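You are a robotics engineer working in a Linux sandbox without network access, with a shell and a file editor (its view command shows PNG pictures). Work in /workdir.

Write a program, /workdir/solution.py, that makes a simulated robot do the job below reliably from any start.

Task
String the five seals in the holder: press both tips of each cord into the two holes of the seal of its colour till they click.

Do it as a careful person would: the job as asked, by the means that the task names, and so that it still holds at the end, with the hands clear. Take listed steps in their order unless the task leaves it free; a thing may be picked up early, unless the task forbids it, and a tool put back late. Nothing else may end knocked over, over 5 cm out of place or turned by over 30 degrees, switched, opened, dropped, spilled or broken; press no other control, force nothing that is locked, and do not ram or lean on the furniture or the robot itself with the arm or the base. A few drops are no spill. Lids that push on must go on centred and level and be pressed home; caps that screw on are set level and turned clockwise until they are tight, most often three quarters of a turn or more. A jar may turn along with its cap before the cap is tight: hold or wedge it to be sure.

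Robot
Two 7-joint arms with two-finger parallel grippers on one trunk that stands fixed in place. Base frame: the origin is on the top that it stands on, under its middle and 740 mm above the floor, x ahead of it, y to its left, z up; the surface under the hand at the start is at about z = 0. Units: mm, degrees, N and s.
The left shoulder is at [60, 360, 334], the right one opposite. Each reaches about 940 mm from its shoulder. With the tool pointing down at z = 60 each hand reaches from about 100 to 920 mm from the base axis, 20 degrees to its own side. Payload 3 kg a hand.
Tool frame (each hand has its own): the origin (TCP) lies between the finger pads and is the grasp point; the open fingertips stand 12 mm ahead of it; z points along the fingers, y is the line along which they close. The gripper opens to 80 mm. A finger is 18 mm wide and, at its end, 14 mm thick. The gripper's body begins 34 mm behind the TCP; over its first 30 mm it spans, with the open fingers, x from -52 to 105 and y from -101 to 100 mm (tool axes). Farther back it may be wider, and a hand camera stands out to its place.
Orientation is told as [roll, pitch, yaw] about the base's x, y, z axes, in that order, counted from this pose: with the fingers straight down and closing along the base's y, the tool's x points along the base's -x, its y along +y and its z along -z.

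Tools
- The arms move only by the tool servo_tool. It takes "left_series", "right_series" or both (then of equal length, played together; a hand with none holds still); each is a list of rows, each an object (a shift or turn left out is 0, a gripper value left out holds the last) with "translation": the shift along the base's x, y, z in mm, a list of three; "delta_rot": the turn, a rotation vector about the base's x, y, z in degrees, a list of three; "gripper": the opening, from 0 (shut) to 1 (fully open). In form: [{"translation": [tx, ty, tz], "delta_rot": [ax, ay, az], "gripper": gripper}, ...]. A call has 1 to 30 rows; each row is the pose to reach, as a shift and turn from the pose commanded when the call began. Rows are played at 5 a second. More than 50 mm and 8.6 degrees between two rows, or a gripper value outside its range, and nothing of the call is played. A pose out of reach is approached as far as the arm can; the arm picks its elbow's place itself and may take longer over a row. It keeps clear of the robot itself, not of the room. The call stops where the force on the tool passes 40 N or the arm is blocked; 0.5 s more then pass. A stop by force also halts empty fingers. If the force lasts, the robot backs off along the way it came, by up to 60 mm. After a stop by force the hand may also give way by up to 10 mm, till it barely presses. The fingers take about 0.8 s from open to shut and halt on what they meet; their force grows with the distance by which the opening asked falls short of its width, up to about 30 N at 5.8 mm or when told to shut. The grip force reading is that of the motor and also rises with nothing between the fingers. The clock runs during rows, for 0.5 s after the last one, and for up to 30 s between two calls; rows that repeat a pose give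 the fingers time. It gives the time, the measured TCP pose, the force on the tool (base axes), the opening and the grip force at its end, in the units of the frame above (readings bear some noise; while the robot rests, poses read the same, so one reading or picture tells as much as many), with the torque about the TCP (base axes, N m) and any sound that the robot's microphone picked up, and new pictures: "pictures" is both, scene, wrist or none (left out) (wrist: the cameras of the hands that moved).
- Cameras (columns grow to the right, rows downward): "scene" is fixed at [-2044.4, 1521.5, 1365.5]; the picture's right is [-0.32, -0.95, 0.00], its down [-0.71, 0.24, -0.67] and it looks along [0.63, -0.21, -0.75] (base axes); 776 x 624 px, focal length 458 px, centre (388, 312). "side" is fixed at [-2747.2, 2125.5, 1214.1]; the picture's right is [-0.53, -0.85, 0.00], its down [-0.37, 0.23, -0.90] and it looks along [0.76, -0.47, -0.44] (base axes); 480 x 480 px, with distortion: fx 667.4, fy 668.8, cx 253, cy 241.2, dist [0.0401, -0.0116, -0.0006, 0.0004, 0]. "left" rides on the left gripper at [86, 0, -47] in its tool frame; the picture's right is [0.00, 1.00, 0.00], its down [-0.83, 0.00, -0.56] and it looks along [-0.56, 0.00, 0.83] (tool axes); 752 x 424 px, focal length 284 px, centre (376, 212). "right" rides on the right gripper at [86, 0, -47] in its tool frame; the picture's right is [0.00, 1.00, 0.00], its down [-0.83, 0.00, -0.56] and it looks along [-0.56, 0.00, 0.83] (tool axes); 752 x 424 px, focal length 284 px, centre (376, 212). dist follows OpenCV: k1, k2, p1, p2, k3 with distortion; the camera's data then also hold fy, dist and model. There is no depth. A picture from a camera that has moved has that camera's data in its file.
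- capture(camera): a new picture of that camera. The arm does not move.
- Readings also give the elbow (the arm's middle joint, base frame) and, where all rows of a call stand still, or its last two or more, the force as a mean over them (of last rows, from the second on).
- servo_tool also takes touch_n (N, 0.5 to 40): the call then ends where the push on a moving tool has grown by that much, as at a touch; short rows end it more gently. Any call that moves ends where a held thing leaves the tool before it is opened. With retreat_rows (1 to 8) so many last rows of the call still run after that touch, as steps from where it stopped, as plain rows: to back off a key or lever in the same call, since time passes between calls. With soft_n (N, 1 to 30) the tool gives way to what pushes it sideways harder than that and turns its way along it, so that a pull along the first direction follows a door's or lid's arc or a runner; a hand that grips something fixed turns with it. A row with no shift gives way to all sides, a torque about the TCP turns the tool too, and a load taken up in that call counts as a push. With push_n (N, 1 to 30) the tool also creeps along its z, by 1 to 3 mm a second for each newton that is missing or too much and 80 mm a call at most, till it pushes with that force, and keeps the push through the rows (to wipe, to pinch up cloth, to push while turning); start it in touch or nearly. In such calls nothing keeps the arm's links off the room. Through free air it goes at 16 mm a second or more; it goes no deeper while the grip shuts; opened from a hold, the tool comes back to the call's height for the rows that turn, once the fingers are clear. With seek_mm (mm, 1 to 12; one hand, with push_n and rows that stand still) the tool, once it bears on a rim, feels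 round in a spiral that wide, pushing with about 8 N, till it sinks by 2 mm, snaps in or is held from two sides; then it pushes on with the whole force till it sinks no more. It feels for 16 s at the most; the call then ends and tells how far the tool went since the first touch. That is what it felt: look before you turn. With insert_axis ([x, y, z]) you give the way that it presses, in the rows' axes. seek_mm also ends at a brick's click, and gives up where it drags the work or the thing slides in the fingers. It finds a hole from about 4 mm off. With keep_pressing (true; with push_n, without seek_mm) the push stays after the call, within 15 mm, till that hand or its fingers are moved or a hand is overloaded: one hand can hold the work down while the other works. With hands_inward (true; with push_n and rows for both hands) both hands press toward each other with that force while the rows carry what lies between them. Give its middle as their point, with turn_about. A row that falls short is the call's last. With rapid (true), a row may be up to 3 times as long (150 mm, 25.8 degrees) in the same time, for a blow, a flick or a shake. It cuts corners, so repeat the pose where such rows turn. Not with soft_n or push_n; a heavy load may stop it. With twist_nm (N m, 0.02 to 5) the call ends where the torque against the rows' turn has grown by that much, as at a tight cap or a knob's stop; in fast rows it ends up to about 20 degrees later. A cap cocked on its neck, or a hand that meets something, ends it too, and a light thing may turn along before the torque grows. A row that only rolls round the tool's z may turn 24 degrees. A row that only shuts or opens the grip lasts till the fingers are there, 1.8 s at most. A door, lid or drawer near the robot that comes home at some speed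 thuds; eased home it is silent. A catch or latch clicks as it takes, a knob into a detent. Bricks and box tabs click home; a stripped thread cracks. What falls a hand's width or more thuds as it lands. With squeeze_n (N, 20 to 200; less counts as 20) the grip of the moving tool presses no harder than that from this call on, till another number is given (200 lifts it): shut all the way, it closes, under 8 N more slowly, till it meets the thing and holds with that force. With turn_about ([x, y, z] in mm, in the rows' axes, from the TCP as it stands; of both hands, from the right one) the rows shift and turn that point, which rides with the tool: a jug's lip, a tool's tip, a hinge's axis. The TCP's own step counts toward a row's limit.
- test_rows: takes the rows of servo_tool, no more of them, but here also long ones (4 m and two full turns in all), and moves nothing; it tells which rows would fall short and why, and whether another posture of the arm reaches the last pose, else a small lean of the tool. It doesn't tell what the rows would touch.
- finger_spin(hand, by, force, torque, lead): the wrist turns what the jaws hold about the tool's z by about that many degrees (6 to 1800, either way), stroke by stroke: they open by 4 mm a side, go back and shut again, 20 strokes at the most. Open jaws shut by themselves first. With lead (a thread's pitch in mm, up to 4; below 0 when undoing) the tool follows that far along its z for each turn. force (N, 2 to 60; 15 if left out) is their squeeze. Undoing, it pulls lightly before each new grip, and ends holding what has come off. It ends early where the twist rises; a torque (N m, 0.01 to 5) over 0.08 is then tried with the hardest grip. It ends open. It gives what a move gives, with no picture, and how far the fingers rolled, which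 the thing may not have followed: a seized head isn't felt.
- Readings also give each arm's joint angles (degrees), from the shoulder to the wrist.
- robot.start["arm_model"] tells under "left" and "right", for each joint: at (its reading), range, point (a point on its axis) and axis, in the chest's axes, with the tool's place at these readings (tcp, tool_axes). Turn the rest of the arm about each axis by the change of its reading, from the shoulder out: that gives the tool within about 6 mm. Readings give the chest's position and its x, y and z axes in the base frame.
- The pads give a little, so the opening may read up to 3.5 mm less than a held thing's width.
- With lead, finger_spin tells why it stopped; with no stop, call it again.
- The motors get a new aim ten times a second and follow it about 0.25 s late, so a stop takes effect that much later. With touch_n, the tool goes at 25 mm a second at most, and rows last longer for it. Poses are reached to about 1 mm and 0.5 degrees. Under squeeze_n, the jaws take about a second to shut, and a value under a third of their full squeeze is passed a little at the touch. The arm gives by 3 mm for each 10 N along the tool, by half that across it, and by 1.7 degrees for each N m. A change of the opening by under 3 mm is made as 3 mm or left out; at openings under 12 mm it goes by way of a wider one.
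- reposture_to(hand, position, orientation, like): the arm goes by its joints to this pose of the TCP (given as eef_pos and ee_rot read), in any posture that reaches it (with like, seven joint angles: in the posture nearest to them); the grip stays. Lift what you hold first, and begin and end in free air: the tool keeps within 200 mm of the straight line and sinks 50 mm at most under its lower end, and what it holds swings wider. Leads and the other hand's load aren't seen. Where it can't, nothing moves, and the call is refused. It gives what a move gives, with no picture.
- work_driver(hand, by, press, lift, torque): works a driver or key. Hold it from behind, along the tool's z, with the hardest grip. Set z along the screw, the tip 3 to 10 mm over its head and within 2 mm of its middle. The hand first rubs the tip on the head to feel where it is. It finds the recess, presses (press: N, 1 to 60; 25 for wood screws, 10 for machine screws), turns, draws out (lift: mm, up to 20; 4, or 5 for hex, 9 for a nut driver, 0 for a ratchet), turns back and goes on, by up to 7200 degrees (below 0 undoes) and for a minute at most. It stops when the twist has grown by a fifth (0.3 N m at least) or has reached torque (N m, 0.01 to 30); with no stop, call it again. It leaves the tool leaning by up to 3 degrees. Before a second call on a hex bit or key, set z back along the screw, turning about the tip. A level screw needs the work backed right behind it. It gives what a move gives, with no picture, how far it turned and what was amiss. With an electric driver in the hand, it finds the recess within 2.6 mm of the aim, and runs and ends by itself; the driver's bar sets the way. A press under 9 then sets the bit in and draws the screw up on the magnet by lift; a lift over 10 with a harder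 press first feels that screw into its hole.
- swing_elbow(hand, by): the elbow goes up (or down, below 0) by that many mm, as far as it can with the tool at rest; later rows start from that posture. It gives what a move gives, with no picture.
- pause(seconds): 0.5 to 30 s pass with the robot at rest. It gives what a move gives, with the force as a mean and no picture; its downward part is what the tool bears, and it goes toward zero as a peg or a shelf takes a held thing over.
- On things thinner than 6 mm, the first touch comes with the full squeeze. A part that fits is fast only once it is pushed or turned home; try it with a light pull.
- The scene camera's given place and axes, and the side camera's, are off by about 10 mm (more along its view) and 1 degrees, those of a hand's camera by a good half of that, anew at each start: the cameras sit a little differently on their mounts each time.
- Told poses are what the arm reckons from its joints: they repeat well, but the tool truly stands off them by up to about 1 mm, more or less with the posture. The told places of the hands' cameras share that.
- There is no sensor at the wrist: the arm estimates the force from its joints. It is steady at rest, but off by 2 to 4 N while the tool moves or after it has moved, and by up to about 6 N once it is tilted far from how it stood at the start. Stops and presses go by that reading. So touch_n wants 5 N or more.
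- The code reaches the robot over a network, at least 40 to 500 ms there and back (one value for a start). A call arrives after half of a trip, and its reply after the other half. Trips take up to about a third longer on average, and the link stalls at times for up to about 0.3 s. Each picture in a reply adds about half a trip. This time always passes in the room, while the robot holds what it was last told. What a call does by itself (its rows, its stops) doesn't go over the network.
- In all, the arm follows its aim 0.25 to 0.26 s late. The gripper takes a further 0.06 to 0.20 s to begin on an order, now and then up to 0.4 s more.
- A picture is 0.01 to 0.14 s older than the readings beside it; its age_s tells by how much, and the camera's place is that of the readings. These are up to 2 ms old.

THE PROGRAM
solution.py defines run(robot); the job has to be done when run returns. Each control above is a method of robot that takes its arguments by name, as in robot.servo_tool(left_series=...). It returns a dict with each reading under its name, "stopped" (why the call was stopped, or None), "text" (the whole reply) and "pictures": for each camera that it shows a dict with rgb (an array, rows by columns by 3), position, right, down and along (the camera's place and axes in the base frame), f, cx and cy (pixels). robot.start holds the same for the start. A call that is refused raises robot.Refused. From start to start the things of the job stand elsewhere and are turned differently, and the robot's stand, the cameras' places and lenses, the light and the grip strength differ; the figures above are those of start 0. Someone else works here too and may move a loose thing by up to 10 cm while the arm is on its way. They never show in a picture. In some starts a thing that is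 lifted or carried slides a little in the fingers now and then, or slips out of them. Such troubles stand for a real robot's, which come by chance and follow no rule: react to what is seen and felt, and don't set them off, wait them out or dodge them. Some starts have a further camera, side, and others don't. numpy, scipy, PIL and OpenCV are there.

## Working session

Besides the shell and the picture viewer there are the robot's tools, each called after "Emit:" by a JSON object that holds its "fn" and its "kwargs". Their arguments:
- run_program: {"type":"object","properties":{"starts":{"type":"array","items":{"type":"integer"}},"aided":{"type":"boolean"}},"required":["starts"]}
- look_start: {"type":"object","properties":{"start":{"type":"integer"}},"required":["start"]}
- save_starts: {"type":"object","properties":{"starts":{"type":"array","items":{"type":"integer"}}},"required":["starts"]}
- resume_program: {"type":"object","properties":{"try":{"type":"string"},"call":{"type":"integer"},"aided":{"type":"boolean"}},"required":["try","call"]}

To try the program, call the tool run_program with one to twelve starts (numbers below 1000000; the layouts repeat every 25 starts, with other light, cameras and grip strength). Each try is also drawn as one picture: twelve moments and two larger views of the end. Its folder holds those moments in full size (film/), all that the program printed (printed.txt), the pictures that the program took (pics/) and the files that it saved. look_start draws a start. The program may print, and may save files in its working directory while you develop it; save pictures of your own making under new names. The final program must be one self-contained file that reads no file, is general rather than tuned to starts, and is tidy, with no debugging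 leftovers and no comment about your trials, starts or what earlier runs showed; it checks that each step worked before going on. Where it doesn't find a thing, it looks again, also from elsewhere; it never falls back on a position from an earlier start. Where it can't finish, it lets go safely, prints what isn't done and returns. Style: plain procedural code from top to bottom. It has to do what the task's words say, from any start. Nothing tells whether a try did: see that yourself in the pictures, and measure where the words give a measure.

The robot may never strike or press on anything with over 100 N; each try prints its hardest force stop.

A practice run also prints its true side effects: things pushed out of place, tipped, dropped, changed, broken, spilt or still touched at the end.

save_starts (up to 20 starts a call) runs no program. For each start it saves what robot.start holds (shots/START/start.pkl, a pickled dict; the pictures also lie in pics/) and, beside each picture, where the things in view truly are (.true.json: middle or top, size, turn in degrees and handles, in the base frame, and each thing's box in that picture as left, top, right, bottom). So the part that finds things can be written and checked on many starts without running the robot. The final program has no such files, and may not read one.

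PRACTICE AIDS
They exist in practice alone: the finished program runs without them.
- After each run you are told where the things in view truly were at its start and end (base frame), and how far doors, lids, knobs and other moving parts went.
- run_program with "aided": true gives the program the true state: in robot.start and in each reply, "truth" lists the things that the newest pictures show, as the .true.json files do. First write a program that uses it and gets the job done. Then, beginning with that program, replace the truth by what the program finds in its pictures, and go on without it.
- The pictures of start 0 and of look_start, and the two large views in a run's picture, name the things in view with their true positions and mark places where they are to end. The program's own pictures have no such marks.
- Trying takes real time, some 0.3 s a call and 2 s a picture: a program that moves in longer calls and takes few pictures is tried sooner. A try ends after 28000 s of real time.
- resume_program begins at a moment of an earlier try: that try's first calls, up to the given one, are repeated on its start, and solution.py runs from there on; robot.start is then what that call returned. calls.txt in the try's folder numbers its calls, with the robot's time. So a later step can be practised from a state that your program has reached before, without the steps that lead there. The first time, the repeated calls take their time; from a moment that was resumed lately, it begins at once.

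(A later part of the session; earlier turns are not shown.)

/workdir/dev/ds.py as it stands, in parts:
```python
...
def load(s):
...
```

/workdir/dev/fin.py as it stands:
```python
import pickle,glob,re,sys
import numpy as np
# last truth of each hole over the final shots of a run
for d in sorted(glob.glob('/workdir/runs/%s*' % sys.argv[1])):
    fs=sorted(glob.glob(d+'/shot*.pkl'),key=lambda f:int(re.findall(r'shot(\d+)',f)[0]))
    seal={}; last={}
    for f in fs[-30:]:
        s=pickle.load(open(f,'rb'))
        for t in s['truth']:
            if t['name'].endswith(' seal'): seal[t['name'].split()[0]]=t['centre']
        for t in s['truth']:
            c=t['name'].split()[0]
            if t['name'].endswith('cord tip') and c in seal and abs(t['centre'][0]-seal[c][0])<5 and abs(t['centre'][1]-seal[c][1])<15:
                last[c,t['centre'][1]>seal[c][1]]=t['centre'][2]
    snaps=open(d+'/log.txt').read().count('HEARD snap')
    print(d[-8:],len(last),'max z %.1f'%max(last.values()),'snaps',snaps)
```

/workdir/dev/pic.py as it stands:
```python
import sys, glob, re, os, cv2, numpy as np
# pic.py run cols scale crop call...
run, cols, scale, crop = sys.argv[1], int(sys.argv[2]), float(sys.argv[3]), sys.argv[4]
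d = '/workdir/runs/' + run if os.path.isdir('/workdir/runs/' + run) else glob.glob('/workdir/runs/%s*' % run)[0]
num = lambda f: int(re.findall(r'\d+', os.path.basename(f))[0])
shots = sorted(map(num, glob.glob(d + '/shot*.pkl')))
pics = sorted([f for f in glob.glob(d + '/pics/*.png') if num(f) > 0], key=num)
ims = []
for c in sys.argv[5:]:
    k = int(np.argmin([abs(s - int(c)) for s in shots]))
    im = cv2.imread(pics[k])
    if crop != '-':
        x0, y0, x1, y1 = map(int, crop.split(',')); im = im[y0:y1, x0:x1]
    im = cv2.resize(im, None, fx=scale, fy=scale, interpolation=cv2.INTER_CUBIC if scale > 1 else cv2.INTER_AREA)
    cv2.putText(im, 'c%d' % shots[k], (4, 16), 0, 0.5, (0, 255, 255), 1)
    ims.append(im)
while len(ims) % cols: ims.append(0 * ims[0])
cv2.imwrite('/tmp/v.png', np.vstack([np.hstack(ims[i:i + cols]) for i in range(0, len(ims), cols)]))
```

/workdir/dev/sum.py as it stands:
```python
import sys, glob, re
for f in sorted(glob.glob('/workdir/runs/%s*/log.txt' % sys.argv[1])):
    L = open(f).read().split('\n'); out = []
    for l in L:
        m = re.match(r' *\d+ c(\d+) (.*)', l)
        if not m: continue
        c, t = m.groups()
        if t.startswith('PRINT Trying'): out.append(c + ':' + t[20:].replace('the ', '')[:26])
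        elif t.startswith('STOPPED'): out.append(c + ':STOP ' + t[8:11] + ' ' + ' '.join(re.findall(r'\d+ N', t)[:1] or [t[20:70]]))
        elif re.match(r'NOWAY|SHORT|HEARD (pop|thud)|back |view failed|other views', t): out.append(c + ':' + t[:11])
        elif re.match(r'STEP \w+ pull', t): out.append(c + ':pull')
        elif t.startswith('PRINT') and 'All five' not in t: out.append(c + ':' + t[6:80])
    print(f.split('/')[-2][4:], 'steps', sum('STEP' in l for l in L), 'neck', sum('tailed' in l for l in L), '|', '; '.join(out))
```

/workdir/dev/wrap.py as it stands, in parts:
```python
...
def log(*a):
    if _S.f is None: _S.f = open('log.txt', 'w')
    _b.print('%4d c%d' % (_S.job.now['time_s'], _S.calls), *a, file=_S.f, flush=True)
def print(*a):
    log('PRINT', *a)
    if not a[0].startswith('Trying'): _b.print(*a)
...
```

Emit:
{"fn": "run_program", "kwargs": {"starts": [238,247,248,227,239,249,232,237,245,230,243,246], "aided": true}}

```text
start 238: the program ran to its end; ended at 1581 s after 1126 calls; force stops 0; side effects: none; picture: runs/027_start238/film.png
truly, at the start (base frame, mm): red cord middle [136.0, -75.0, 2.0]; blue cord middle [140.0, -188.0, 2.0]; green cord middle [145.0, 177.0, 2.0]; seal chart middle [481.0, 14.0, 89.0], turned -114.0 degrees; white seal middle [271.0, -130.0, 31.0], turned -90.0 degrees; green seal middle [271.0, -50.0, 31.0], turned -90.0 degrees; box of seals middle [516.0, 600.0, 50.0], turned -85.0 degrees; blue seal middle [271.0, 30.0, 31.0], turned -90.0 degrees; red seal middle [271.0, 190.0, 31.0], turned -90.0 degrees; green cord cone middle [556.0, -470.0, 84.0], turned -90.0 degrees; gold seal middle [271.0, 110.0, 31.0], turned -90.0 degrees
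truly, at the end (base frame, mm): red cord middle [236.0, 183.0, 62.0]; red cord tip middle [271.0, 200.0, 60.0], turned -125.0 degrees; red cord tip middle [271.0, 179.0, 60.0], turned 16.0 degrees; gold cord middle [285.0, 78.0, 56.0]; gold cord tip middle [271.0, 99.0, 60.0], turned 118.0 degrees; gold cord tip middle [271.0, 120.0, 60.0], turned -107.0 degrees; blue cord middle [260.0, 64.0, 63.0]; blue cord tip middle [271.0, 40.0, 60.0], turned 162.0 degrees; blue cord tip middle [271.0, 19.0, 60.0], turned 109.0 degrees; green cord middle [290.0, -79.0, 65.0]; green cord tip middle [271.0, -39.0, 60.0], turned 18.0 degrees; green cord tip middle [271.0, -60.0, 60.0], turned -116.0 degrees; white cord middle [243.0, -153.0, 62.0]; white cord tip middle [271.0, -119.0, 61.0], turned -13.0 degrees; white cord tip middle [271.0, -140.0, 60.0], turned -12.0 degrees; green cord cone middle [556.0, -470.0, 84.0], turned -90.0 degrees
All five seals are strung.

start 247: the program ran to its end; ended at 2003 s after 1500 calls; force stops 2, the hardest at 72 N; side effects: none; picture: runs/027_start247/film.png
truly, at the start (base frame, mm): seal chart middle [429.0, 34.0, 89.0], turned -104.0 degrees; red seal middle [271.0, 190.0, 31.0], turned -90.0 degrees; white seal middle [271.0, -130.0, 31.0], turned -90.0 degrees; green seal middle [271.0, -50.0, 31.0], turned -90.0 degrees; gold seal middle [271.0, 110.0, 31.0], turned -90.0 degrees; green cord cone middle [556.0, -470.0, 84.0], turned -90.0 degrees; box of seals middle [516.0, 600.0, 50.0], turned -85.0 degrees
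truly, at the end (base frame, mm): red cord middle [270.0, 154.0, 69.0]; red cord tip middle [271.0, 200.0, 60.0], turned 145.0 degrees; red cord tip middle [271.0, 179.0, 60.0], turned 102.0 degrees; gold cord middle [286.0, 127.0, 57.0]; gold cord tip middle [271.0, 99.0, 60.0], turned -66.0 degrees; gold cord tip middle [271.0, 120.0, 60.0], turned -162.0 degrees; blue cord middle [226.0, -7.0, 35.0]; blue cord tip middle [272.0, 19.0, 60.0], turned 115.0 degrees; blue cord tip middle [223.0, -48.0, 4.0], turned 103.0 degrees; green cord middle [255.0, -20.0, 69.0]; green cord tip middle [271.0, -60.0, 60.0], turned -53.0 degrees; green cord tip middle [271.0, -39.0, 60.0], turned -100.0 degrees; white cord middle [242.0, -139.0, 57.0]; white cord tip middle [271.0, -119.0, 60.0], turned -165.0 degrees; white cord tip middle [271.0, -140.0, 60.0], turned 113.0 degrees; green cord cone middle [556.0, -470.0, 84.0], turned -90.0 degrees
Not done: 1 blue tip(s) not in the seal.

start 248: the program ran to its end; ended at 1532 s after 1152 calls; force stops 0; side effects: none; picture: runs/027_start248/film.png
truly, at the start (base frame, mm): seal chart middle [452.0, 47.0, 89.0], turned -116.0 degrees; box of seals middle [516.0, 650.0, 50.0], turned -85.0 degrees; red seal middle [271.0, 240.0, 31.0], turned -90.0 degrees; blue seal middle [271.0, 80.0, 31.0], turned -90.0 degrees; green seal middle [271.0, 0.0, 31.0], turned -90.0 degrees; gold seal middle [271.0, 160.0, 31.0], turned -90.0 degrees; white seal middle [271.0, -80.0, 31.0], turned -90.0 degrees
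truly, at the end (base frame, mm): red cord middle [284.0, 244.0, 75.0]; red cord tip middle [271.0, 250.0, 60.0], turned 19.0 degrees; red cord tip middle [271.0, 229.0, 60.0], turned 80.0 degrees; gold cord middle [236.0, 173.0, 63.0]; gold cord tip middle [271.0, 170.0, 60.0], turned 57.0 degrees; blue cord middle [246.0, 84.0, 59.0]; blue cord tip middle [271.0, 90.0, 60.0], turned -115.0 degrees; green cord middle [243.0, -22.0, 61.0]; green cord tip middle [271.0, 11.0, 60.0], turned 18.0 degrees; green cord tip middle [271.0, -10.0, 60.0], turned 40.0 degrees; white cord middle [247.0, -110.0, 70.0]; white cord tip middle [271.0, -69.0, 60.0], turned 56.0 degrees; white cord tip middle [271.0, -90.0, 60.0], turned -78.0 degrees; white cord cone middle [506.0, -540.0, 84.0], turned -90.0 degrees; green cord cone middle [556.0, -420.0, 84.0], turned -90.0 degrees; box of seals middle [516.0, 650.0, 50.0], turned -85.0 degrees
All five seals are strung.

start 227: the program ran to its end; ended at 1375 s after 904 calls; force stops 0; side effects: none; picture: runs/027_start227/film.png
truly, at the start (base frame, mm): seal chart middle [453.0, 5.0, 89.0], turned -67.0 degrees; green cord cone middle [556.0, -570.0, 84.0], turned -90.0 degrees; white cord cone middle [506.0, -690.0, 84.0], turned -90.0 degrees; blue seal middle [271.0, -70.0, 31.0], turned -90.0 degrees; white seal middle [271.0, -230.0, 31.0], turned -90.0 degrees; gold seal middle [271.0, 10.0, 31.0], turned -90.0 degrees; green seal middle [271.0, -150.0, 31.0], turned -90.0 degrees; red seal middle [271.0, 90.0, 31.0], turned -90.0 degrees
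truly, at the end (base frame, mm): red cord middle [256.0, 62.0, 65.0]; red cord tip middle [271.0, 80.0, 60.0], turned -64.0 degrees; red cord tip middle [271.0, 100.0, 60.0], turned -56.0 degrees; gold cord middle [238.0, 19.0, 64.0]; gold cord tip middle [271.0, -1.0, 60.0], turned -152.0 degrees; gold cord tip middle [271.0, 20.0, 60.0], turned -110.0 degrees; blue cord middle [264.0, -102.0, 69.0]; blue cord tip middle [271.0, -59.0, 60.0], turned -64.0 degrees; blue cord tip middle [271.0, -80.0, 60.0], turned 10.0 degrees; green cord middle [236.0, -148.0, 66.0]; green cord tip middle [271.0, -161.0, 60.0], turned -73.0 degrees; green cord tip middle [271.0, -140.0, 60.0], turned -119.0 degrees; white cord middle [276.0, -198.0, 66.0]; white cord tip middle [271.0, -241.0, 60.0], turned 107.0 degrees; white cord tip middle [271.0, -220.0, 60.0], turned -99.0 degrees; green cord cone middle [556.0, -570.0, 84.0], turned -90.0 degrees
All five seals are strung.

start 239: the program ran to its end; ended at 1648 s after 1262 calls; force stops 0; side effects: none; picture: runs/027_start239/film.png
truly, at the start (base frame, mm): seal chart middle [537.0, -70.0, 89.0], turned -92.0 degrees; green cord cone middle [556.0, -570.0, 84.0], turned -90.0 degrees; blue seal middle [271.0, -70.0, 31.0], turned -90.0 degrees; white seal middle [271.0, -230.0, 31.0], turned -90.0 degrees; gold seal middle [271.0, 10.0, 31.0], turned -90.0 degrees; white cord cone middle [506.0, -690.0, 84.0], turned -90.0 degrees; green seal middle [271.0, -150.0, 31.0], turned -90.0 degrees
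truly, at the end (base frame, mm): red cord middle [242.0, 70.0, 63.0]; red cord tip middle [271.0, 101.0, 60.0], turned -64.0 degrees; red cord tip middle [271.0, 80.0, 60.0], turned -65.0 degrees; gold cord middle [288.0, 38.0, 65.0]; gold cord tip middle [271.0, -1.0, 60.0], turned -64.0 degrees; gold cord tip middle [271.0, 20.0, 60.0], turned 115.0 degrees; blue cord middle [278.0, -36.0, 68.0]; blue cord tip middle [271.0, -60.0, 60.0], turned -107.0 degrees; blue cord tip middle [271.0, -81.0, 60.0], turned -28.0 degrees; green cord middle [266.0, -113.0, 68.0]; green cord tip middle [271.0, -140.0, 60.0], turned 118.0 degrees; green cord tip middle [271.0, -161.0, 60.0], turned -60.0 degrees; white cord middle [265.0, -235.0, 67.0]; white cord tip middle [271.0, -241.0, 60.0], turned 107.0 degrees; white cord tip middle [271.0, -220.0, 60.0], turned 101.0 degrees; green cord cone middle [556.0, -570.0, 84.0], turned -90.0 degrees
All five seals are strung.

start 249: the program ran to its end; ended at 1794 s after 1122 calls; force stops 0; side effects: none; picture: runs/027_start249/film.png
truly, at the start (base frame, mm): seal chart middle [419.0, -86.0, 89.0], turned -99.0 degrees; box of seals middle [516.0, 600.0, 50.0], turned -85.0 degrees; red seal middle [271.0, 190.0, 31.0], turned -90.0 degrees; green seal middle [271.0, -50.0, 31.0], turned -90.0 degrees; white seal middle [271.0, -130.0, 31.0], turned -90.0 degrees; blue seal middle [271.0, 30.0, 31.0], turned -90.0 degrees; gold seal middle [271.0, 110.0, 31.0], turned -90.0 degrees
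truly, at the end (base frame, mm): red cord middle [262.0, 191.0, 59.0]; red cord tip middle [271.0, 180.0, 60.0], turned -152.0 degrees; red cord tip middle [271.0, 201.0, 60.0], turned -17.0 degrees; blue cord middle [238.0, 42.0, 64.0]; blue cord tip middle [271.0, 20.0, 60.0], turned 70.0 degrees; blue cord tip middle [271.0, 41.0, 60.0], turned -28.0 degrees; green cord middle [280.0, -61.0, 64.0]; green cord tip middle [271.0, -61.0, 60.0], turned -174.0 degrees; green cord tip middle [271.0, -40.0, 60.0], turned 52.0 degrees; white cord middle [239.0, -129.0, 66.0]; white cord tip middle [271.0, -119.0, 60.0], turned 126.0 degrees; white cord tip middle [271.0, -140.0, 60.0], turned 56.0 degrees; green cord cone middle [556.0, -470.0, 84.0], turned -90.0 degrees; white cord cone middle [506.0, -590.0, 84.0], turned -90.0 degrees; box of seals middle [516.0, 600.0, 50.0], turned -85.0 degrees
All five seals are strung.

start 232: the program ran to its end; ended at 1227 s after 1007 calls; force stops 0; side effects: none; picture: runs/027_start232/film.png
truly, at the start (base frame, mm): green cord cone middle [556.0, -570.0, 84.0], turned -90.0 degrees; seal chart middle [406.0, 22.0, 89.0], turned -83.0 degrees; white cord cone middle [506.0, -690.0, 84.0], turned -90.0 degrees; blue seal middle [271.0, -70.0, 31.0], turned -90.0 degrees; gold seal middle [271.0, 10.0, 31.0], turned -90.0 degrees; red seal middle [271.0, 90.0, 31.0], turned -90.0 degrees
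truly, at the end (base frame, mm): red cord middle [246.0, 78.0, 55.0]; red cord tip middle [271.0, 80.0, 60.0], turned -55.0 degrees; red cord tip middle [271.0, 101.0, 61.0], turned 124.0 degrees; gold cord middle [243.0, 33.0, 63.0]; gold cord tip middle [271.0, 0.0, 60.0], turned 161.0 degrees; gold cord tip middle [271.0, 21.0, 60.0], turned 79.0 degrees; blue cord middle [247.0, -52.0, 58.0]; blue cord tip middle [271.0, -59.0, 60.0], turned 116.0 degrees; blue cord tip middle [271.0, -80.0, 60.0], turned -69.0 degrees; green cord middle [242.0, -148.0, 65.0]; green cord tip middle [271.0, -161.0, 60.0], turned 126.0 degrees; green cord tip middle [271.0, -140.0, 60.0], turned -62.0 degrees; white cord middle [284.0, -263.0, 61.0]; white cord tip middle [271.0, -241.0, 60.0], turned 168.0 degrees; white cord tip middle [271.0, -220.0, 60.0], turned -57.0 degrees; green cord cone middle [556.0, -570.0, 84.0], turned -90.0 degrees
All five seals are strung.

start 237: the program ran to its end; ended at 1344 s after 926 calls; force stops 0; side effects: none; picture: runs/027_start237/film.png
truly, at the start (base frame, mm): seal chart middle [479.0, 90.0, 89.0], turned -95.0 degrees; green seal middle [271.0, -50.0, 31.0], turned -90.0 degrees; white seal middle [271.0, -130.0, 31.0], turned -90.0 degrees; gold seal middle [271.0, 110.0, 31.0], turned -90.0 degrees; red seal middle [271.0, 190.0, 31.0], turned -90.0 degrees; box of seals middle [516.0, 600.0, 50.0], turned -85.0 degrees
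truly, at the end (base frame, mm): red cord middle [268.0, 225.0, 61.0]; red cord tip middle [271.0, 201.0, 60.0], turned -80.0 degrees; red cord tip middle [271.0, 180.0, 61.0], turned -118.0 degrees; gold cord middle [254.0, 98.0, 62.0]; gold cord tip middle [271.0, 100.0, 60.0], turned -121.0 degrees; gold cord tip middle [271.0, 121.0, 60.0], turned -117.0 degrees; blue cord middle [264.0, -9.0, 68.0]; blue cord tip middle [271.0, 19.0, 60.0], turned -73.0 degrees; blue cord tip middle [271.0, 40.0, 60.0], turned -109.0 degrees; green cord middle [260.0, -14.0, 68.0]; green cord tip middle [271.0, -60.0, 60.0], turned -56.0 degrees; green cord tip middle [271.0, -39.0, 60.0], turned 171.0 degrees; white cord middle [253.0, -100.0, 64.0]; white cord tip middle [271.0, -140.0, 60.0], turned 61.0 degrees; white cord tip middle [271.0, -119.0, 60.0], turned 62.0 degrees; green cord cone middle [556.0, -470.0, 84.0], turned -90.0 degrees
All five seals are strung.

start 245: the program ran to its end; ended at 1331 s after 1014 calls; force stops 0; side effects: none; picture: runs/027_start245/film.png
truly, at the start (base frame, mm): box of seals middle [516.0, 600.0, 50.0], turned -85.0 degrees; seal chart middle [483.0, 83.0, 89.0], turned -109.0 degrees; white seal middle [271.0, -130.0, 31.0], turned -90.0 degrees; green seal middle [271.0, -50.0, 31.0], turned -90.0 degrees; green cord cone middle [556.0, -470.0, 84.0], turned -90.0 degrees
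truly, at the end (base frame, mm): red cord middle [274.0, 191.0, 63.0]; red cord tip middle [271.0, 201.0, 60.0], turned -79.0 degrees; red cord tip middle [271.0, 180.0, 60.0], turned -165.0 degrees; gold cord middle [273.0, 129.0, 65.0]; blue cord tip middle [272.0, 20.0, 60.0], turned -160.0 degrees; green cord middle [238.0, -47.0, 69.0]; green cord tip middle [271.0, -61.0, 60.0], turned 82.0 degrees; green cord tip middle [271.0, -40.0, 60.0], turned 169.0 degrees; white cord middle [280.0, -95.0, 68.0]; white cord tip middle [271.0, -120.0, 60.0], turned 73.0 degrees; white cord tip middle [271.0, -141.0, 60.0], turned -20.0 degrees; green cord cone middle [556.0, -470.0, 84.0], turned -90.0 degrees; white cord cone middle [506.0, -590.0, 84.0], turned -90.0 degrees; box of seals middle [516.0, 600.0, 50.0], turned -85.0 degrees
All five seals are strung.

start 230: the program ran to its end; ended at 1391 s after 1011 calls; force stops 0; side effects: none; picture: runs/027_start230/film.png
truly, at the start (base frame, mm): box of seals middle [516.0, 600.0, 50.0], turned -85.0 degrees; seal chart middle [463.0, 23.0, 89.0], turned -117.0 degrees; white seal middle [271.0, -130.0, 31.0], turned -90.0 degrees; green seal middle [271.0, -50.0, 31.0], turned -90.0 degrees; green cord cone middle [556.0, -470.0, 84.0], turned -90.0 degrees; blue seal middle [271.0, 30.0, 31.0], turned -90.0 degrees; gold seal middle [271.0, 110.0, 31.0], turned -90.0 degrees
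truly, at the end (base frame, mm): red cord middle [293.0, 183.0, 60.0]; red cord tip middle [271.0, 180.0, 60.0], turned 114.0 degrees; red cord tip middle [271.0, 201.0, 60.0], turned -152.0 degrees; gold cord middle [248.0, 133.0, 63.0]; gold cord tip middle [271.0, 120.0, 60.0], turned -149.0 degrees; gold cord tip middle [271.0, 99.0, 60.0], turned -11.0 degrees; blue cord middle [292.0, 5.0, 60.0]; blue cord tip middle [271.0, 20.0, 60.0], turned 63.0 degrees; blue cord tip middle [271.0, 41.0, 60.0], turned -20.0 degrees; green cord middle [248.0, -71.0, 64.0]; green cord tip middle [271.0, -61.0, 60.0], turned 64.0 degrees; green cord tip middle [271.0, -40.0, 60.0], turned 156.0 degrees; white cord middle [275.0, -124.0, 65.0]; white cord tip middle [271.0, -140.0, 60.0], turned 56.0 degrees; white cord tip middle [271.0, -119.0, 60.0], turned -163.0 degrees; green cord cone middle [556.0, -470.0, 84.0], turned -90.0 degrees
All five seals are strung.

start 243: the program ran to its end; ended at 1647 s after 1111 calls; force stops 0; side effects: none; picture: runs/027_start243/film.png
truly, at the start (base frame, mm): blue cord middle [130.0, -184.0, 2.0]; seal chart middle [476.0, -17.0, 89.0], turned -100.0 degrees; white seal middle [271.0, -130.0, 31.0], turned -90.0 degrees; red seal middle [271.0, 190.0, 31.0], turned -90.0 degrees; green seal middle [271.0, -50.0, 31.0], turned -90.0 degrees; gold seal middle [271.0, 110.0, 31.0], turned -90.0 degrees; blue seal middle [271.0, 30.0, 31.0], turned -90.0 degrees; green cord cone middle [556.0, -470.0, 84.0], turned -90.0 degrees; box of seals middle [516.0, 600.0, 50.0], turned -85.0 degrees
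truly, at the end (base frame, mm): red cord middle [277.0, 178.0, 65.0]; red cord tip middle [271.0, 180.0, 60.0], turned -168.0 degrees; red cord tip middle [271.0, 201.0, 60.0], turned 11.0 degrees; gold cord middle [261.0, 93.0, 71.0]; gold cord tip middle [271.0, 99.0, 60.0], turned -109.0 degrees; gold cord tip middle [271.0, 120.0, 60.0], turned -160.0 degrees; blue cord middle [290.0, 2.0, 63.0]; blue cord tip middle [271.0, 41.0, 60.0], turned 25.0 degrees; blue cord tip middle [271.0, 20.0, 60.0], turned -117.0 degrees; green cord middle [249.0, -76.0, 60.0]; green cord tip middle [271.0, -60.0, 60.0], turned 101.0 degrees; green cord tip middle [271.0, -39.0, 60.0], turned -32.0 degrees; white cord middle [268.0, -116.0, 65.0]; white cord tip middle [271.0, -141.0, 60.0], turned -72.0 degrees; white cord tip middle [271.0, -120.0, 60.0], turned 153.0 degrees; green cord cone middle [556.0, -470.0, 84.0], turned -90.0 degrees
All five seals are strung.

start 246: the program ran to its end; ended at 1534 s after 1086 calls; force stops 0; side effects: none; picture: runs/027_start246/film.png
truly, at the start (base frame, mm): red cord middle [282.0, 30.0, 26.0]; gold cord middle [31.0, 85.0, 2.0]; gold cord tip middle [107.0, 112.0, 4.0], turned -86.0 degrees; gold cord tip middle [90.0, 67.0, 4.0], turned -75.0 degrees; blue cord middle [132.0, -88.0, 2.0]; blue cord tip middle [196.0, -56.0, 4.0], turned -80.0 degrees; blue cord tip middle [203.0, -94.0, 4.0], turned -80.0 degrees; green cord middle [132.0, 122.0, 2.0]; green cord tip middle [190.0, 154.0, 4.0], turned -66.0 degrees; green cord tip middle [206.0, 119.0, 4.0], turned -66.0 degrees; white cord middle [113.0, 56.0, 2.0]; white cord tip middle [184.0, 59.0, 4.0], turned -105.0 degrees; white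 cord tip middle [175.0, 21.0, 4.0], turned -103.0 degrees; white seal middle [271.0, -130.0, 31.0], turned -90.0 degrees; green seal middle [271.0, -50.0, 31.0], turned -90.0 degrees; box of seals middle [516.0, 600.0, 50.0], turned -85.0 degrees
truly, at the end (base frame, mm): red cord middle [256.0, 183.0, 64.0]; red cord tip middle [271.0, 200.0, 60.0], turned -173.0 degrees; red cord tip middle [271.0, 179.0, 60.0], turned -125.0 degrees; gold cord middle [255.0, 78.0, 65.0]; gold cord tip middle [271.0, 100.0, 60.0], turned -108.0 degrees; gold cord tip middle [271.0, 121.0, 60.0], turned 107.0 degrees; blue cord middle [292.0, 27.0, 54.0]; blue cord tip middle [271.0, 20.0, 61.0], turned 63.0 degrees; blue cord tip middle [271.0, 41.0, 60.0], turned -155.0 degrees; green cord middle [303.0, -55.0, 63.0]; green cord tip middle [272.0, -39.0, 60.0], turned 150.0 degrees; green cord tip middle [271.0, -60.0, 60.0], turned -166.0 degrees; white cord middle [251.0, -99.0, 66.0]; white cord tip middle [271.0, -140.0, 60.0], turned -120.0 degrees; white cord tip middle [271.0, -119.0, 60.0], turned 62.0 degrees; green cord cone middle [556.0, -470.0, 84.0], turned -90.0 degrees
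All five seals are strung.
```

```bash
cd /workdir && python3 dev/sum.py 027; python3 dev/fin.py 027 | awk '{printf "%s %s %s %s; ",$1,$2,$5,$7}'; echo; grep -c sideways runs/027*/log.txt | cut -d: -f2 | xargs; grep -n "STEP\|PRINT\|STOP\|survey\|sideways\|pinch\|lay \|HEARD" runs/027_start247/log.txt | sed -n '/STEP blue/,$p' | cut -d: -f2- | cut -c1-210 | tail -60
```

```text
start227 steps 20 neck 0 | 301:green seal is out of reach; 546:SHORT row 4; 546:hand fell short of its aim
start230 steps 25 neck 0 | 
start232 steps 25 neck 0 | 
start237 steps 22 neck 0 | 
start238 steps 30 neck 0 | 461:something lies under finge; 468:pull
start239 steps 34 neck 0 | 683:SHORT row 1; 683:hand fell short of its aim; 727:other views; 769:something lies under finge; 796:something lies under finge; 1042:other views; 1050:something lies under finge
start243 steps 29 neck 0 | 290:NOWAY left ; 290:arm finds no way to its ne; 650:something lies under finge
start245 steps 25 neck 0 | 46:NOWAY right; 46:arm finds no way to its ne; 440:HEARD thud
start246 steps 28 neck 0 | 
start247 steps 36 neck 0 | 136:SHORT row 4; 136:hand fell short of its aim; 140:SHORT row 5; 519:STOP rep 72 N; 519:view failed; 520:STOP rep 52 N; 520:HEARD pop; 520:view failed; 521:HEARD thud; 609:a blue tip is not in its h; 785:HEARD pop; 827:a gold tip is not in its h; 840:other views; 865:HEARD thud; 875:other views; 890:gold tip is not where it w; 895:pull; 947:other views; 1499:Not done: 1 blue tip(s) not in the seal.
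start248 steps 29 neck 0 | 145:other views; 365:NOWAY right; 365:arm finds no way to its ne; 365:NOWAY right; 624:pull; 666:pull
start249 steps 28 neck 0 | 427:pull; 896:other views
start227 10 60.0 10; start230 10 60.0 10; start232 10 61.0 10; start237 10 61.0 10; start238 8 60.0 10; start239 10 60.0 10; start243 8 60.0 10; start245 10 60.0 10; start246 10 61.0 10; start247 9 60.0 11; start248 10 60.0 10; start249 10 60.0 10; 
2 0 0 1 1 2 3 1 2 4 2 1
1038 c774 sideways [-10.  -0.  45.]
1046 c781 lay [131.5  19.8   4. ] -180 0.0 False False
1052 c785 HEARD pop
1066 c794 survey 0 gr(180,100,90)(126,12,160)
1113 c827 PRINT Trying again: a gold tip is not in its hole.
1118 c832 survey 0 gr(182,100,90)(127,13,160)
1118 c832 STEP green move left [127.  13.   4.] (-15, 180, 0) 4.4
1145 c852 lay [ 118.8 -120.3    4. ] -180 0.0 True False
1163 c865 HEARD thud
1167 c867 survey 0 gr(193,-99,-140)(162,-36,-160)
1167 c867 STEP gold move left [257.9   0.6  34. ] (0, 180, 25) 11.2
1204 c890 PRINT Trying again: the gold tip is not where it was seen.
1210 c895 survey 0 re(156,-50,50)(133,-19,29) go(340,38,-120)(234,9,130) gr(193,-99,-140)(162,-36,-160)
1210 c895 STEP gold pull 16
1238 c912 pinch left [212.1  10.1  19. ] [-0.3  0.6 -0.7] (0, 180, 55) 16.8
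1246 c915 sideways [-40.   -0.1  45. ]
1257 c925 lay [131.5 130.    4. ] -180 0.0 True True
1283 c940 survey 0 go(159,46,-50)(154,132,-10)
1283 c940 STEP gold move left [154.1 132.3   4. ] (20, 180, 0) 3.9
1319 c959 lay [105.4 159.9   4. ] 155 0.4 False False
1342 c973 survey 0 go(158,46,-50)(105,163,150)
1342 c973 STEP gold press left [105.1 163.    4. ] (45, 0, 0) 0
1381 c1011 HEARD snap
1398 c1022 survey 0 go(162,47,-100)
1398 c1022 STEP gold move left [162.5  47.    4. ] (0, 180, -25) 8.3
1415 c1036 lay [131.6 159.8   4. ] -180 0.0 False False
1434 c1049 survey 0 go(130,160,180)
1434 c1049 STEP gold press left [130. 160.   4.] (45, 0, 0) 0
1472 c1087 HEARD snap
1488 c1098 survey 0 re(157,-50,50)(134,-18,29) gr(193,-98,-140)(161,-36,-160)
1488 c1098 STEP green move left [193.7 -98.9   4. ] (-15, 0, 0) 1.2
1505 c1108 sideways [-30.   -0.1  45. ]
1513 c1115 lay [ 131.9 -150.2    4. ] -130 0.5 True True
1539 c1133 survey 0 gr(147,33,70)(131,-151,-130)
1539 c1133 STEP green move left [147.4  33.8   4. ] (0, 180, 0) 3.0
1560 c1147 lay [ 131.8 -110.2    4. ] -155 0.2 False False
1580 c1161 survey 0 gr(130,-109,-149)(130,-151,-130)
1580 c1161 STEP green press left [ 130.8 -151.8    4. ] (45, 0, 0) 0
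1621 c1200 HEARD snap
1638 c1211 survey 0 gr(131,-109,-160)
1638 c1211 STEP green press left [ 131.1 -109.3    4. ] (45, 0, 0) 0
1678 c1250 HEARD snap
1694 c1261 survey 0 re(156,-50,50)(132,-17,40)
1694 c1261 STEP red move left [132.8 -17.8   4. ] (20, 180, 0) 3.8
1711 c1272 lay [131.2 160.2   4. ] -180 0.1 True False
1737 c1288 survey 0 re(132,164,180)(145,-17,-69)
1737 c1288 STEP red move left [145.7 -17.9   4. ] (20, 180, 0) 1.9
1760 c1304 lay [118.3 120.2   4. ] -180 0.0 False False
1780 c1318 survey 0 re(132,165,180)(118,121,180)
1780 c1318 STEP red press left [118. 121.   4.] (45, 0, 0) 0
1820 c1357 HEARD snap
1836 c1368 survey 0 re(132,170,180)
1836 c1368 STEP red move left [132. 170.   4.] (40, 0, 0) 2.8
1853 c1380 lay [105.7 149.5   4. ] 155 0.0 False False
1869 c1392 survey 0 re(105,149,160)
1869 c1392 STEP red press left [105.3 149.7   4. ] (45, 0, 0) 0
1907 c1431 HEARD snap
1925 c1442 survey 0 
1994 c1495 survey 0 
2002 c1499 PRINT Not done: 1 blue tip(s) not in the seal.
```

```bash
cd /workdir && awk '{c=substr($2,2)+0} c>=395 && c<=790' runs/027_start247/log.txt | grep "STEP\|PRINT\|STOP\|survey\|sideways\|pinch\|lay \|HEARD\|drawn\|REFUS\|choices\|gaps\| open \|press \|detour" | cut -c1-330
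```

```text
 541 c405 lay [105.4  60.    4. ] -180 0.1 False False
 556 c417 open oo oo -o oo --
 556 c417 survey 0 bl(104,59,180)
 556 c417 STEP blue press right [104.  59.   4.] (45, 0, 0) 0
 574 c435 press 1 48 47
 595 c456 HEARD snap
 603 c461 drawn 83
 612 c467 open oo oo -- oo --
 612 c467 survey 0 re(154,-49,40)(133,-17,29) go(114,214,29)(133,180,29) gr(181,161,0)(181,119,0)
 612 c467 choices [('red', 9.8, 8), ('gold', 7.9, 8), ('green', 4.0, 30)]
 612 c467 STEP gold move right [133.9 180.5   4. ] (0, 180, 25) 6.3
 631 c480 lay [118.4 100.1   4. ] -180 0.0 False False
 648 c492 open oo oo -- oo --
 648 c492 survey 0 go(114,214,29)(127,101,0)
 648 c492 STEP gold move right [127. 101.   4.] (0, 0, 0) 5.7
 667 c505 lay [131.6  30.1   4. ] 155 0.7 False False
 687 c519 STOPPED reposture_to stopped (right hand): the force on the tool passed its limit at 72 N (the readings are fro [48.6, 17.7, 19.0, 129.4, 106.5, 10.7, -21.5] [307.3, 147.0, 145.5] [-4.3, -9.9, -7.6] [-0.06, 0.09, -0.21] m after the stop); the commanded pose is now the measured one
 688 c520 STOPPED reposture_to stopped (right hand): the force on the tool passed its limit at 52 N (the readings are fro [46.5, 15.6, 19.5, 131.2, 101.2, 15.7, -17.4] [305.8, 147.9, 156.7] [-0.8, 0.7, 0.4] [-0.1, -0.13, -0.08] m after the stop); the commanded pose is now the measured one
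 688 c520 HEARD pop
 689 c521 HEARD thud
 693 c523 open oo oo -X oo --
 693 c523 survey 0 go(115,214,29)(136,27,-19)
 709 c533 gaps blue right 138 112 2 [([1.0, 0.78], '[1.4 0.4 0.3'), ([0.45, 0.39], '[  1.4 -20.7   0.3')]
 717 c537 open oo oo -X oo --
 717 c537 survey 0 go(115,213,29)(136,27,-19)
 732 c547 gaps blue right 138 112 2 [([0.99, 0.82], '[1.4 0.4 0.3'), ([0.45, 0.4], '[  1.4 -20.7   0.3')]
 740 c551 open oo oo -X oo --
 740 c551 survey 0 go(115,214,29)(136,27,-19)
 755 c561 gaps blue right 138 112 2 [([1.0, 0.83], '[1.4 0.4 0.3'), ([0.45, 0.38], '[  1.4 -20.7   0.3')]
 763 c565 open oo oo -X oo --
 763 c565 survey 0 go(115,213,29)(136,27,-19)
 779 c575 gaps blue right 138 112 2 [([0.98, 0.77], '[1.4 0.4 0.3'), ([0.45, 0.38], '[  1.4 -20.7   0.3')]
 787 c579 open oo oo -X oo --
 787 c579 survey 0 go(115,213,29)(137,27,-30)
 801 c589 gaps blue right -138 133 2 [([0.86, 0.73], '[1.4 0.4 0.3'), ([0.3, 0.31], '[  1.4 -20.7   0.3')]
 813 c599 gaps blue right 138 112 4 [([0.94, 0.77], '[1.4 0.4 0.3'), ([0.38, 0.32], '[  1.4 -20.7   0.3')]
 824 c609 gaps blue right 42 108 6 [([1.02, 0.84], '[1.4 0.4 0.3'), ([0.36, 0.3], '[  1.4 -20.7   0.3')]
 824 c609 PRINT Trying again: a blue tip is not in its hole.
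 831 c613 open oo oo -o oo --
 831 c613 survey 0 go(115,214,29)(136,27,-19)
 831 c613 STEP gold move right [136.9  27.7   4. ] (0, 0, 0) 1.4
 849 c626 lay [131.5  70.1   4. ] -180 0.0 False False
 868 c641 open oo oo -o oo --
 868 c641 survey 0 go(115,213,29)(131,70,180)
 868 c641 STEP gold move right [115.6 213.5   4. ] (40, 0, 25) 7.4
 887 c654 lay [118.6  30.1   4. ] -155 0.6 False False
 906 c667 open oo oo -o oo --
 906 c667 survey 0 go(116,29,-140)(138,70,0)
 906 c667 STEP gold move right [138.  70.   4.] (0, 0, 0) 6.6
 929 c682 lay [105.5  70.1   4. ] -180 0.0 False False
 944 c694 open oo oo -o oo --
 944 c694 survey 0 go(167,66,-160)(103,70,180)
 944 c694 STEP gold press right [103.  70.   4.] (45, 0, 0) 0
 961 c711 press 0 40 47
 982 c732 HEARD snap
 990 c737 drawn 67
 998 c743 open oo -o -o oo --
 998 c743 survey 0 go(168,66,-160)
 998 c743 STEP gold move right [168.2  66.6   4. ] (20, 0, 0) 0.9
1012 c754 lay [105.5 129.9   4. ] -180 0.0 False False
1026 c765 open oo -o -o oo --
1026 c765 survey 0 go(105,130,180)
1026 c765 choices [('gold', 0, 30), ('red', 5.5, 8), ('green', 6.1, 0)]
1026 c765 STEP green move right [182.8 117.1   4. ] (0, 180, 0) 3.2
1038 c774 sideways [-10.  -0.  45.]
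1046 c781 lay [131.5  19.8   4. ] -180 0.0 False False
1052 c785 HEARD pop
```

```bash
cd /workdir && ls runs/027_start247/shot*.pkl | sed 's/.*shot//;s/.pkl//' | sort -n | awk '($1>=455&&$1<=525)||($1>=740&&$1<=800)' | xargs; sed -n '506,521p' runs/027_start247/calls.txt | cut -c1-200; sed -n '772,788p' runs/027_start247/calls.txt | cut -c1-200; python3 dev/pic.py 027_start247 3 0.66 - 492 495 497 523 765 770 772 781 794
```

```text
463 467 472 475 492 497 500 523 743 746 749 765 770 773 781 794 800
506 669.5 s reposture_to
507 671.7 s reposture_to
508 673.5 s reposture_to
509 675.1 s reposture_to
510 676.1 s reposture_to
511 677.0 s reposture_to
512 678.4 s servo_tool
513 680.6 s servo_tool
514 681.6 s servo_tool
515 682.6 s servo_tool
516 683.8 s servo_tool
517 685.3 s servo_tool
518 687.0 s reposture_to
519 688.3 s reposture_to
520 689.6 s reposture_to
521 692.1 s reposture_to
772 1037.4 s pause
773 1037.5 s capture
774 1038.8 s servo_tool
775 1040.0 s servo_tool
776 1040.8 s servo_tool
777 1042.8 s servo_tool
778 1043.8 s servo_tool
779 1045.3 s servo_tool
780 1046.4 s pause
781 1046.5 s capture
782 1049.0 s reposture_to
783 1051.0 s reposture_to
784 1052.7 s reposture_to
785 1054.9 s servo_tool
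786 1057.1 s servo_tool
787 1058.1 s servo_tool
788 1059.1 s servo_tool
```

View /tmp/v.png

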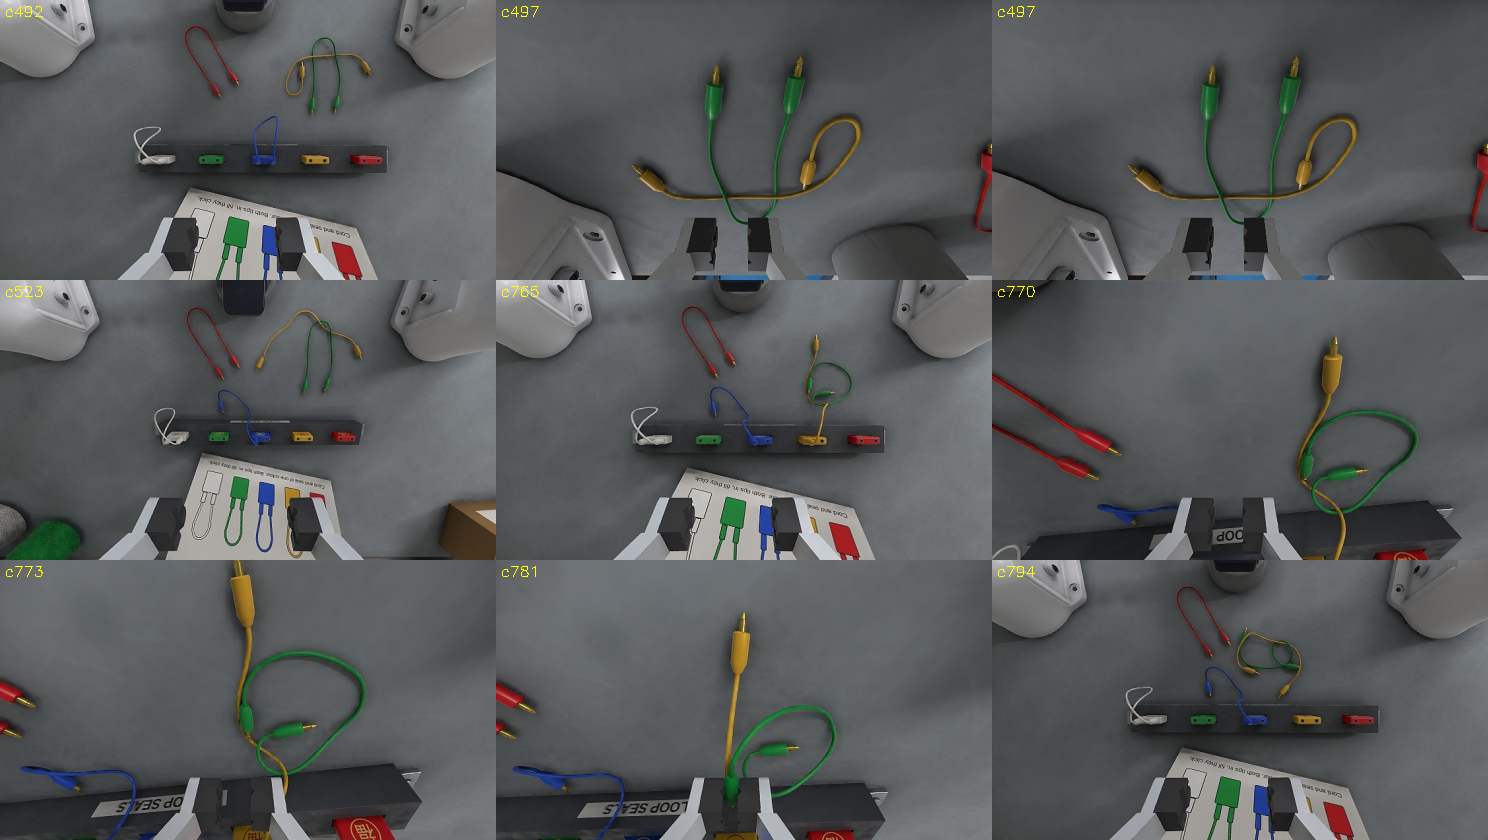

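```bash
cd /workdir && grep "STEP gr\|lay \| survey" runs/026_start197/log.txt | sed -n '/STEP green/,$p' | head -11 | cut -c1-130; python3 - <<'EOF'
import pickle,glob,re
import numpy as np
rows=[]
for d in sorted(glob.glob('/workdir/runs/027*')):
    fs=sorted(glob.glob(d+'/shot*.pkl'),key=lambda f:int(re.findall(r'shot(\d+)',f)[0]))
    s=pickle.load(open(fs[-1],'rb'))
    rows+=[t for t in s['truth'] if t['name'].endswith(' cord')]
print(rows[0])
EOF
python3 dev/pic.py 026_start197 4 1.25 230,20,530,270 $(grep " survey" runs/026_start197/log.txt | awk '{c=substr($2,2)+0} c>=420 && c<=640 {print c}' | head -8 | xargs)
```

```text
 595 c431 STEP green move right [181. 159.   4.] (0, 180, 0) 1.2
 614 c442 lay [ 119.4 -120.5    4. ] -180 1.2 True False
 638 c457 survey 0 gr(118,-120,180)(142,102,140)
 638 c457 STEP green move right [142.9 102.4   4. ] (40, 0, 0) 7.5
 667 c472 lay [119.    9.5   4. ] -155 4.0 False False
 683 c483 survey 0 gr(118,-119,-170)(120,9,-160)
 683 c483 STEP green move right [120.3   9.3   4. ] (-15, 180, 0) 2.5
 704 c496 lay [106.2 -60.5   4. ] 130 5.4 False False
 728 c511 survey 0 gr(101,-64,130)(119,-118,-170)
 728 c511 STEP green press right [101.4 -64.9   4. ] (45, 0, 0) 0
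 824 c584 survey 0 gr(120,-120,-149)
{'name': 'red cord', 'centre': [256.0, 62.0, 65.0], 'corners': [[275.0, 52.0, 58.0], [271.0, 100.0, 72.0], [224.0, 53.0, 54.0], [257.0, 38.0, 35.0]], 'top_z': 89.0}
```

View /tmp/v.png

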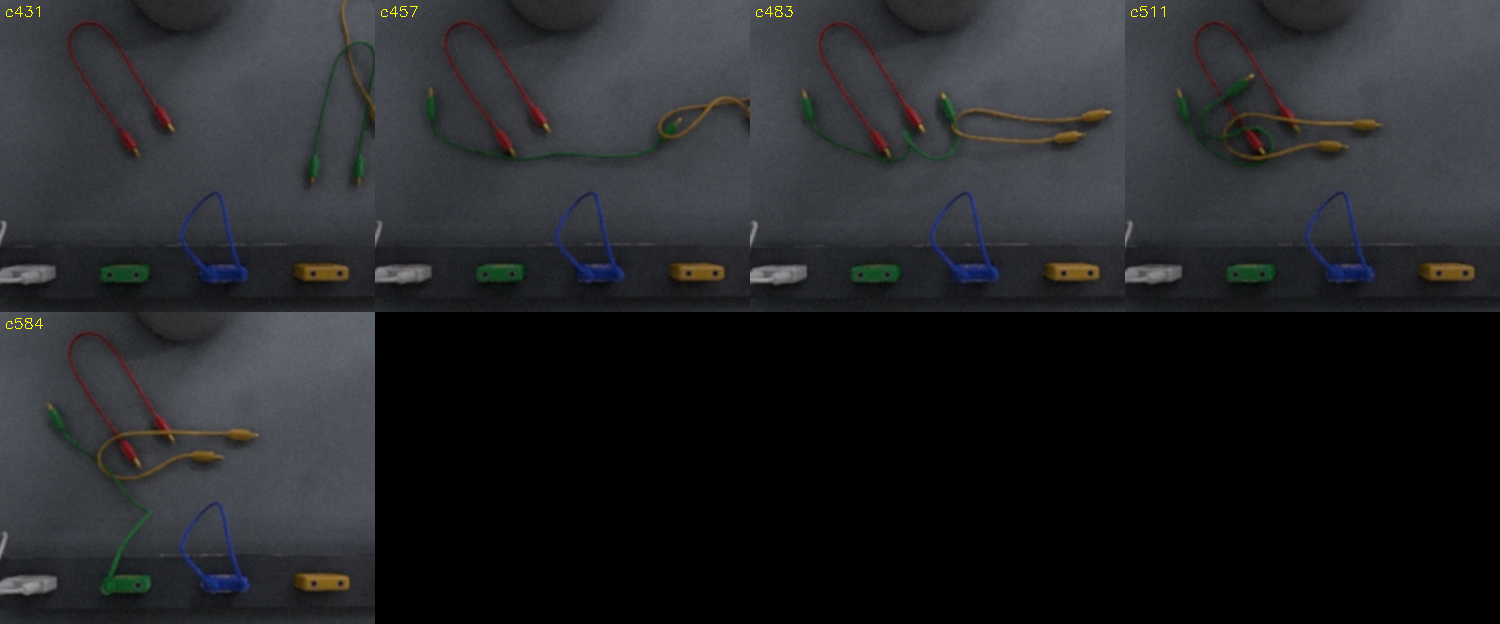

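```bash
cd /workdir && python3 - <<'EOF'
import pickle,glob,re
import numpy as np
P=[];top=[]
for d in sorted(glob.glob('/workdir/runs/02[237]*')):
    fs=sorted(glob.glob(d+'/shot*.pkl'),key=lambda f:int(re.findall(r'shot(\d+)',f)[0]))
    T={t['name']:t for f in fs[-3:] for t in pickle.load(open(f,'rb'))['truth']}
    for c in 'red gold blue green white'.split():
        if c+' cord' in T and c+' seal' in T and T[c+' cord']['centre'][2]>45:
            k=np.array(T[c+' cord']['corners'])-np.array(T[c+' seal']['centre'])*[1,1,0]
            P+=list(k); top.append(T[c+' cord']['top_z'])
P=np.array(P); r=np.hypot(P[:,0],P[:,1])
print(len(top),'top',np.percentile(top,[0,10,50,90,99,100]))
for a,b in ((0,20),(20,40),(40,60),(60,80),(80,100),(100,200)):
    m=(P[:,2]>=a)&(P[:,2]<b)
    if m.any(): print(a,b,m.sum(),np.percentile(r[m],[50,90,100]).round())
EOF
```

```text
68 top [81. 86. 89. 91. 93. 93.]
0 20 6 [56. 68. 71.]
20 40 60 [62. 69. 73.]
40 60 67 [67. 76. 81.]
60 80 128 [11. 13. 82.]
80 100 11 [11. 32. 40.]
```

```bash
cd /workdir && grep -c " open .*X" runs/02[2-7]*/log.txt | grep -v ":0" | sed 's/runs.//;s/.log.txt//' | xargs; python3 - <<'EOF'
import glob,re
import numpy as np
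R={}
for f in glob.glob('/workdir/runs/02[2-7]*/log.txt'):
    for l in open(f):
        if ' gaps ' in l:
            for a,b,t in re.findall(r"\(\[([\d.]+), ([\d.]+)\], '\[([^']*)'",l):
                v=np.array(t.replace(']','').split(),float)
                there=np.abs(v[:2]).max()<4
                R.setdefault((l.split()[3],bool(there)),[]).append(max(float(a),float(b)))
for k,v in sorted(R.items()): print(k,len(v),np.percentile(v,[0,5,50,100]).round(2))
EOF
grep -h "NOWAY" runs/027*/log.txt | cut -c1-170; grep -B6 "green seal is out of reach" runs/027_start227/log.txt | cut -c1-170;  grep -B4 "hand fell short" runs/027_start2[23][79]/log.txt runs/027_start247/log.txt -h | cut -c1-230
```

```text
022_start140:1 023_start150:5 023_start153:1 026_start197:1 027_start247:6
('blue', False) 7 [0.31 0.32 0.45 0.45]
('blue', True) 108 [0.48 0.59 0.86 1.25]
('gold', False) 6 [0.17 0.18 0.22 0.28]
('gold', True) 94 [0.54 0.58 0.73 0.98]
('green', True) 92 [0.48 0.56 0.85 1.3 ]
('red', False) 2 [0.34 0.34 0.37 0.4 ]
('red', True) 93 [0.52 0.65 0.87 1.12]
('white', False) 6 [0.22 0.22 0.24 0.32]
('white', True) 124 [0.38 0.43 0.56 0.91]
 453 c290 NOWAY left [64.9, 4.4, -15.0, 167.1, 19.1, 48.4, 2.6] [138.7, 33.5, -16.6, 167.6, 98.1, -23.9, -151.0]
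  73 c46 NOWAY right [27.0, 14.6, 45.7, 160.8, 129.6, -13.7, -83.0] [9.4, 27.0, 53.9, 149.3, -58.6, 25.5, -64.0]
 479 c365 NOWAY right [51.7, 34.5, 23.7, 120.0, 37.9, 44.9, 45.4] [159.7, 64.5, -64.0, 123.4, 30.1, 52.1, -79.0]
 479 c365 NOWAY right [51.7, 34.5, 23.7, 120.0, 37.9, 44.9, 45.4] [159.7, 64.5, -64.0, 123.4, 30.1, 52.1, -79.0]
 446 c284 survey 0 gr(146,-54,90)
 446 c284 STEP green press right [146. -54.   4.] (45, 0, 0) 0
 446 c284 views [75. -0.  0.] [0. 0. 0.] [38.1 13.9] 26
 457 c290 fit [147.1 -52.5   5.8] 90 13 T-me [-1.1  1.5  0.2] yaw 29.0 tilt 103
 467 c298 gripped 0.1 [ 0.2 -0.6 -0. ] 6.6  4.2:2 3.0:2 2.0:2 1.9:6
 470 c301 held 1.25 0.75 brass 1.00 T-me [-1.3 -0.4  0.1] yaw 30.0 tilt 103
 470 c301 PRINT Trying again: the green seal is out of reach.
 837 c538 gripped 1.6 [-0.4 -0.4  1.5] 6.6 
 840 c541 lay [ 133.1 -181.2    4. ] -130 0.1 False False
 844 c542 REFUSED reposture_to it found no way there; nothing right [20.0, -2.0, 51.0, 169.0, 36.0, 18.0, -81.0] [16.0, 16.0, 67.0, 167.0, 104.0, -17.0, -79.0]
 849 c546 SHORT row 4 (row 4: joint 4, 6 at its end (1 is at the shoulder); short by 11.0 mm and 0.0 degrees)
 851 c546 PRINT Trying again: the hand fell short of its aim.
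--
 933 c680 REFUSED reposture_to it found no way there; nothing right [42.0, 7.0, 27.0, 162.0, 132.0, -12.0, -74.0] [42.0, 11.0, 26.0, 161.0, 151.0, -10.0, -70.0]
 934 c681 REFUSED reposture_to it found no way there; nothing right [40.0, 9.0, 29.0, 162.0, 139.0, -11.0, -70.0] [42.0, 11.0, 26.0, 161.0, 151.0, -10.0, -70.0]
 935 c682 sideways [-10.  -0.  45.]
 935 c683 SHORT row 1 (row 1: the arm would meet the robot's body; short by 9.0 mm and 0.0 degrees)
 936 c683 PRINT Trying again: the hand fell short of its aim.
--
 188 c128 fit [ 134.4 -107.8    4.6] -156 4 T-me [-1.4 -1.2 -0.6] yaw -63.0 tilt 90
 193 c132 gripped 0.7 [ 0.  -0.1  0.7] 6.5 
 195 c133 lay [ 118.9 -180.6    4. ] -155 1.1 False False
 197 c136 SHORT row 4 (row 4: the arm would meet the robot's body; short by 11.0 mm and 0.0 degrees)
 199 c136 PRINT Trying again: the hand fell short of its aim.
```

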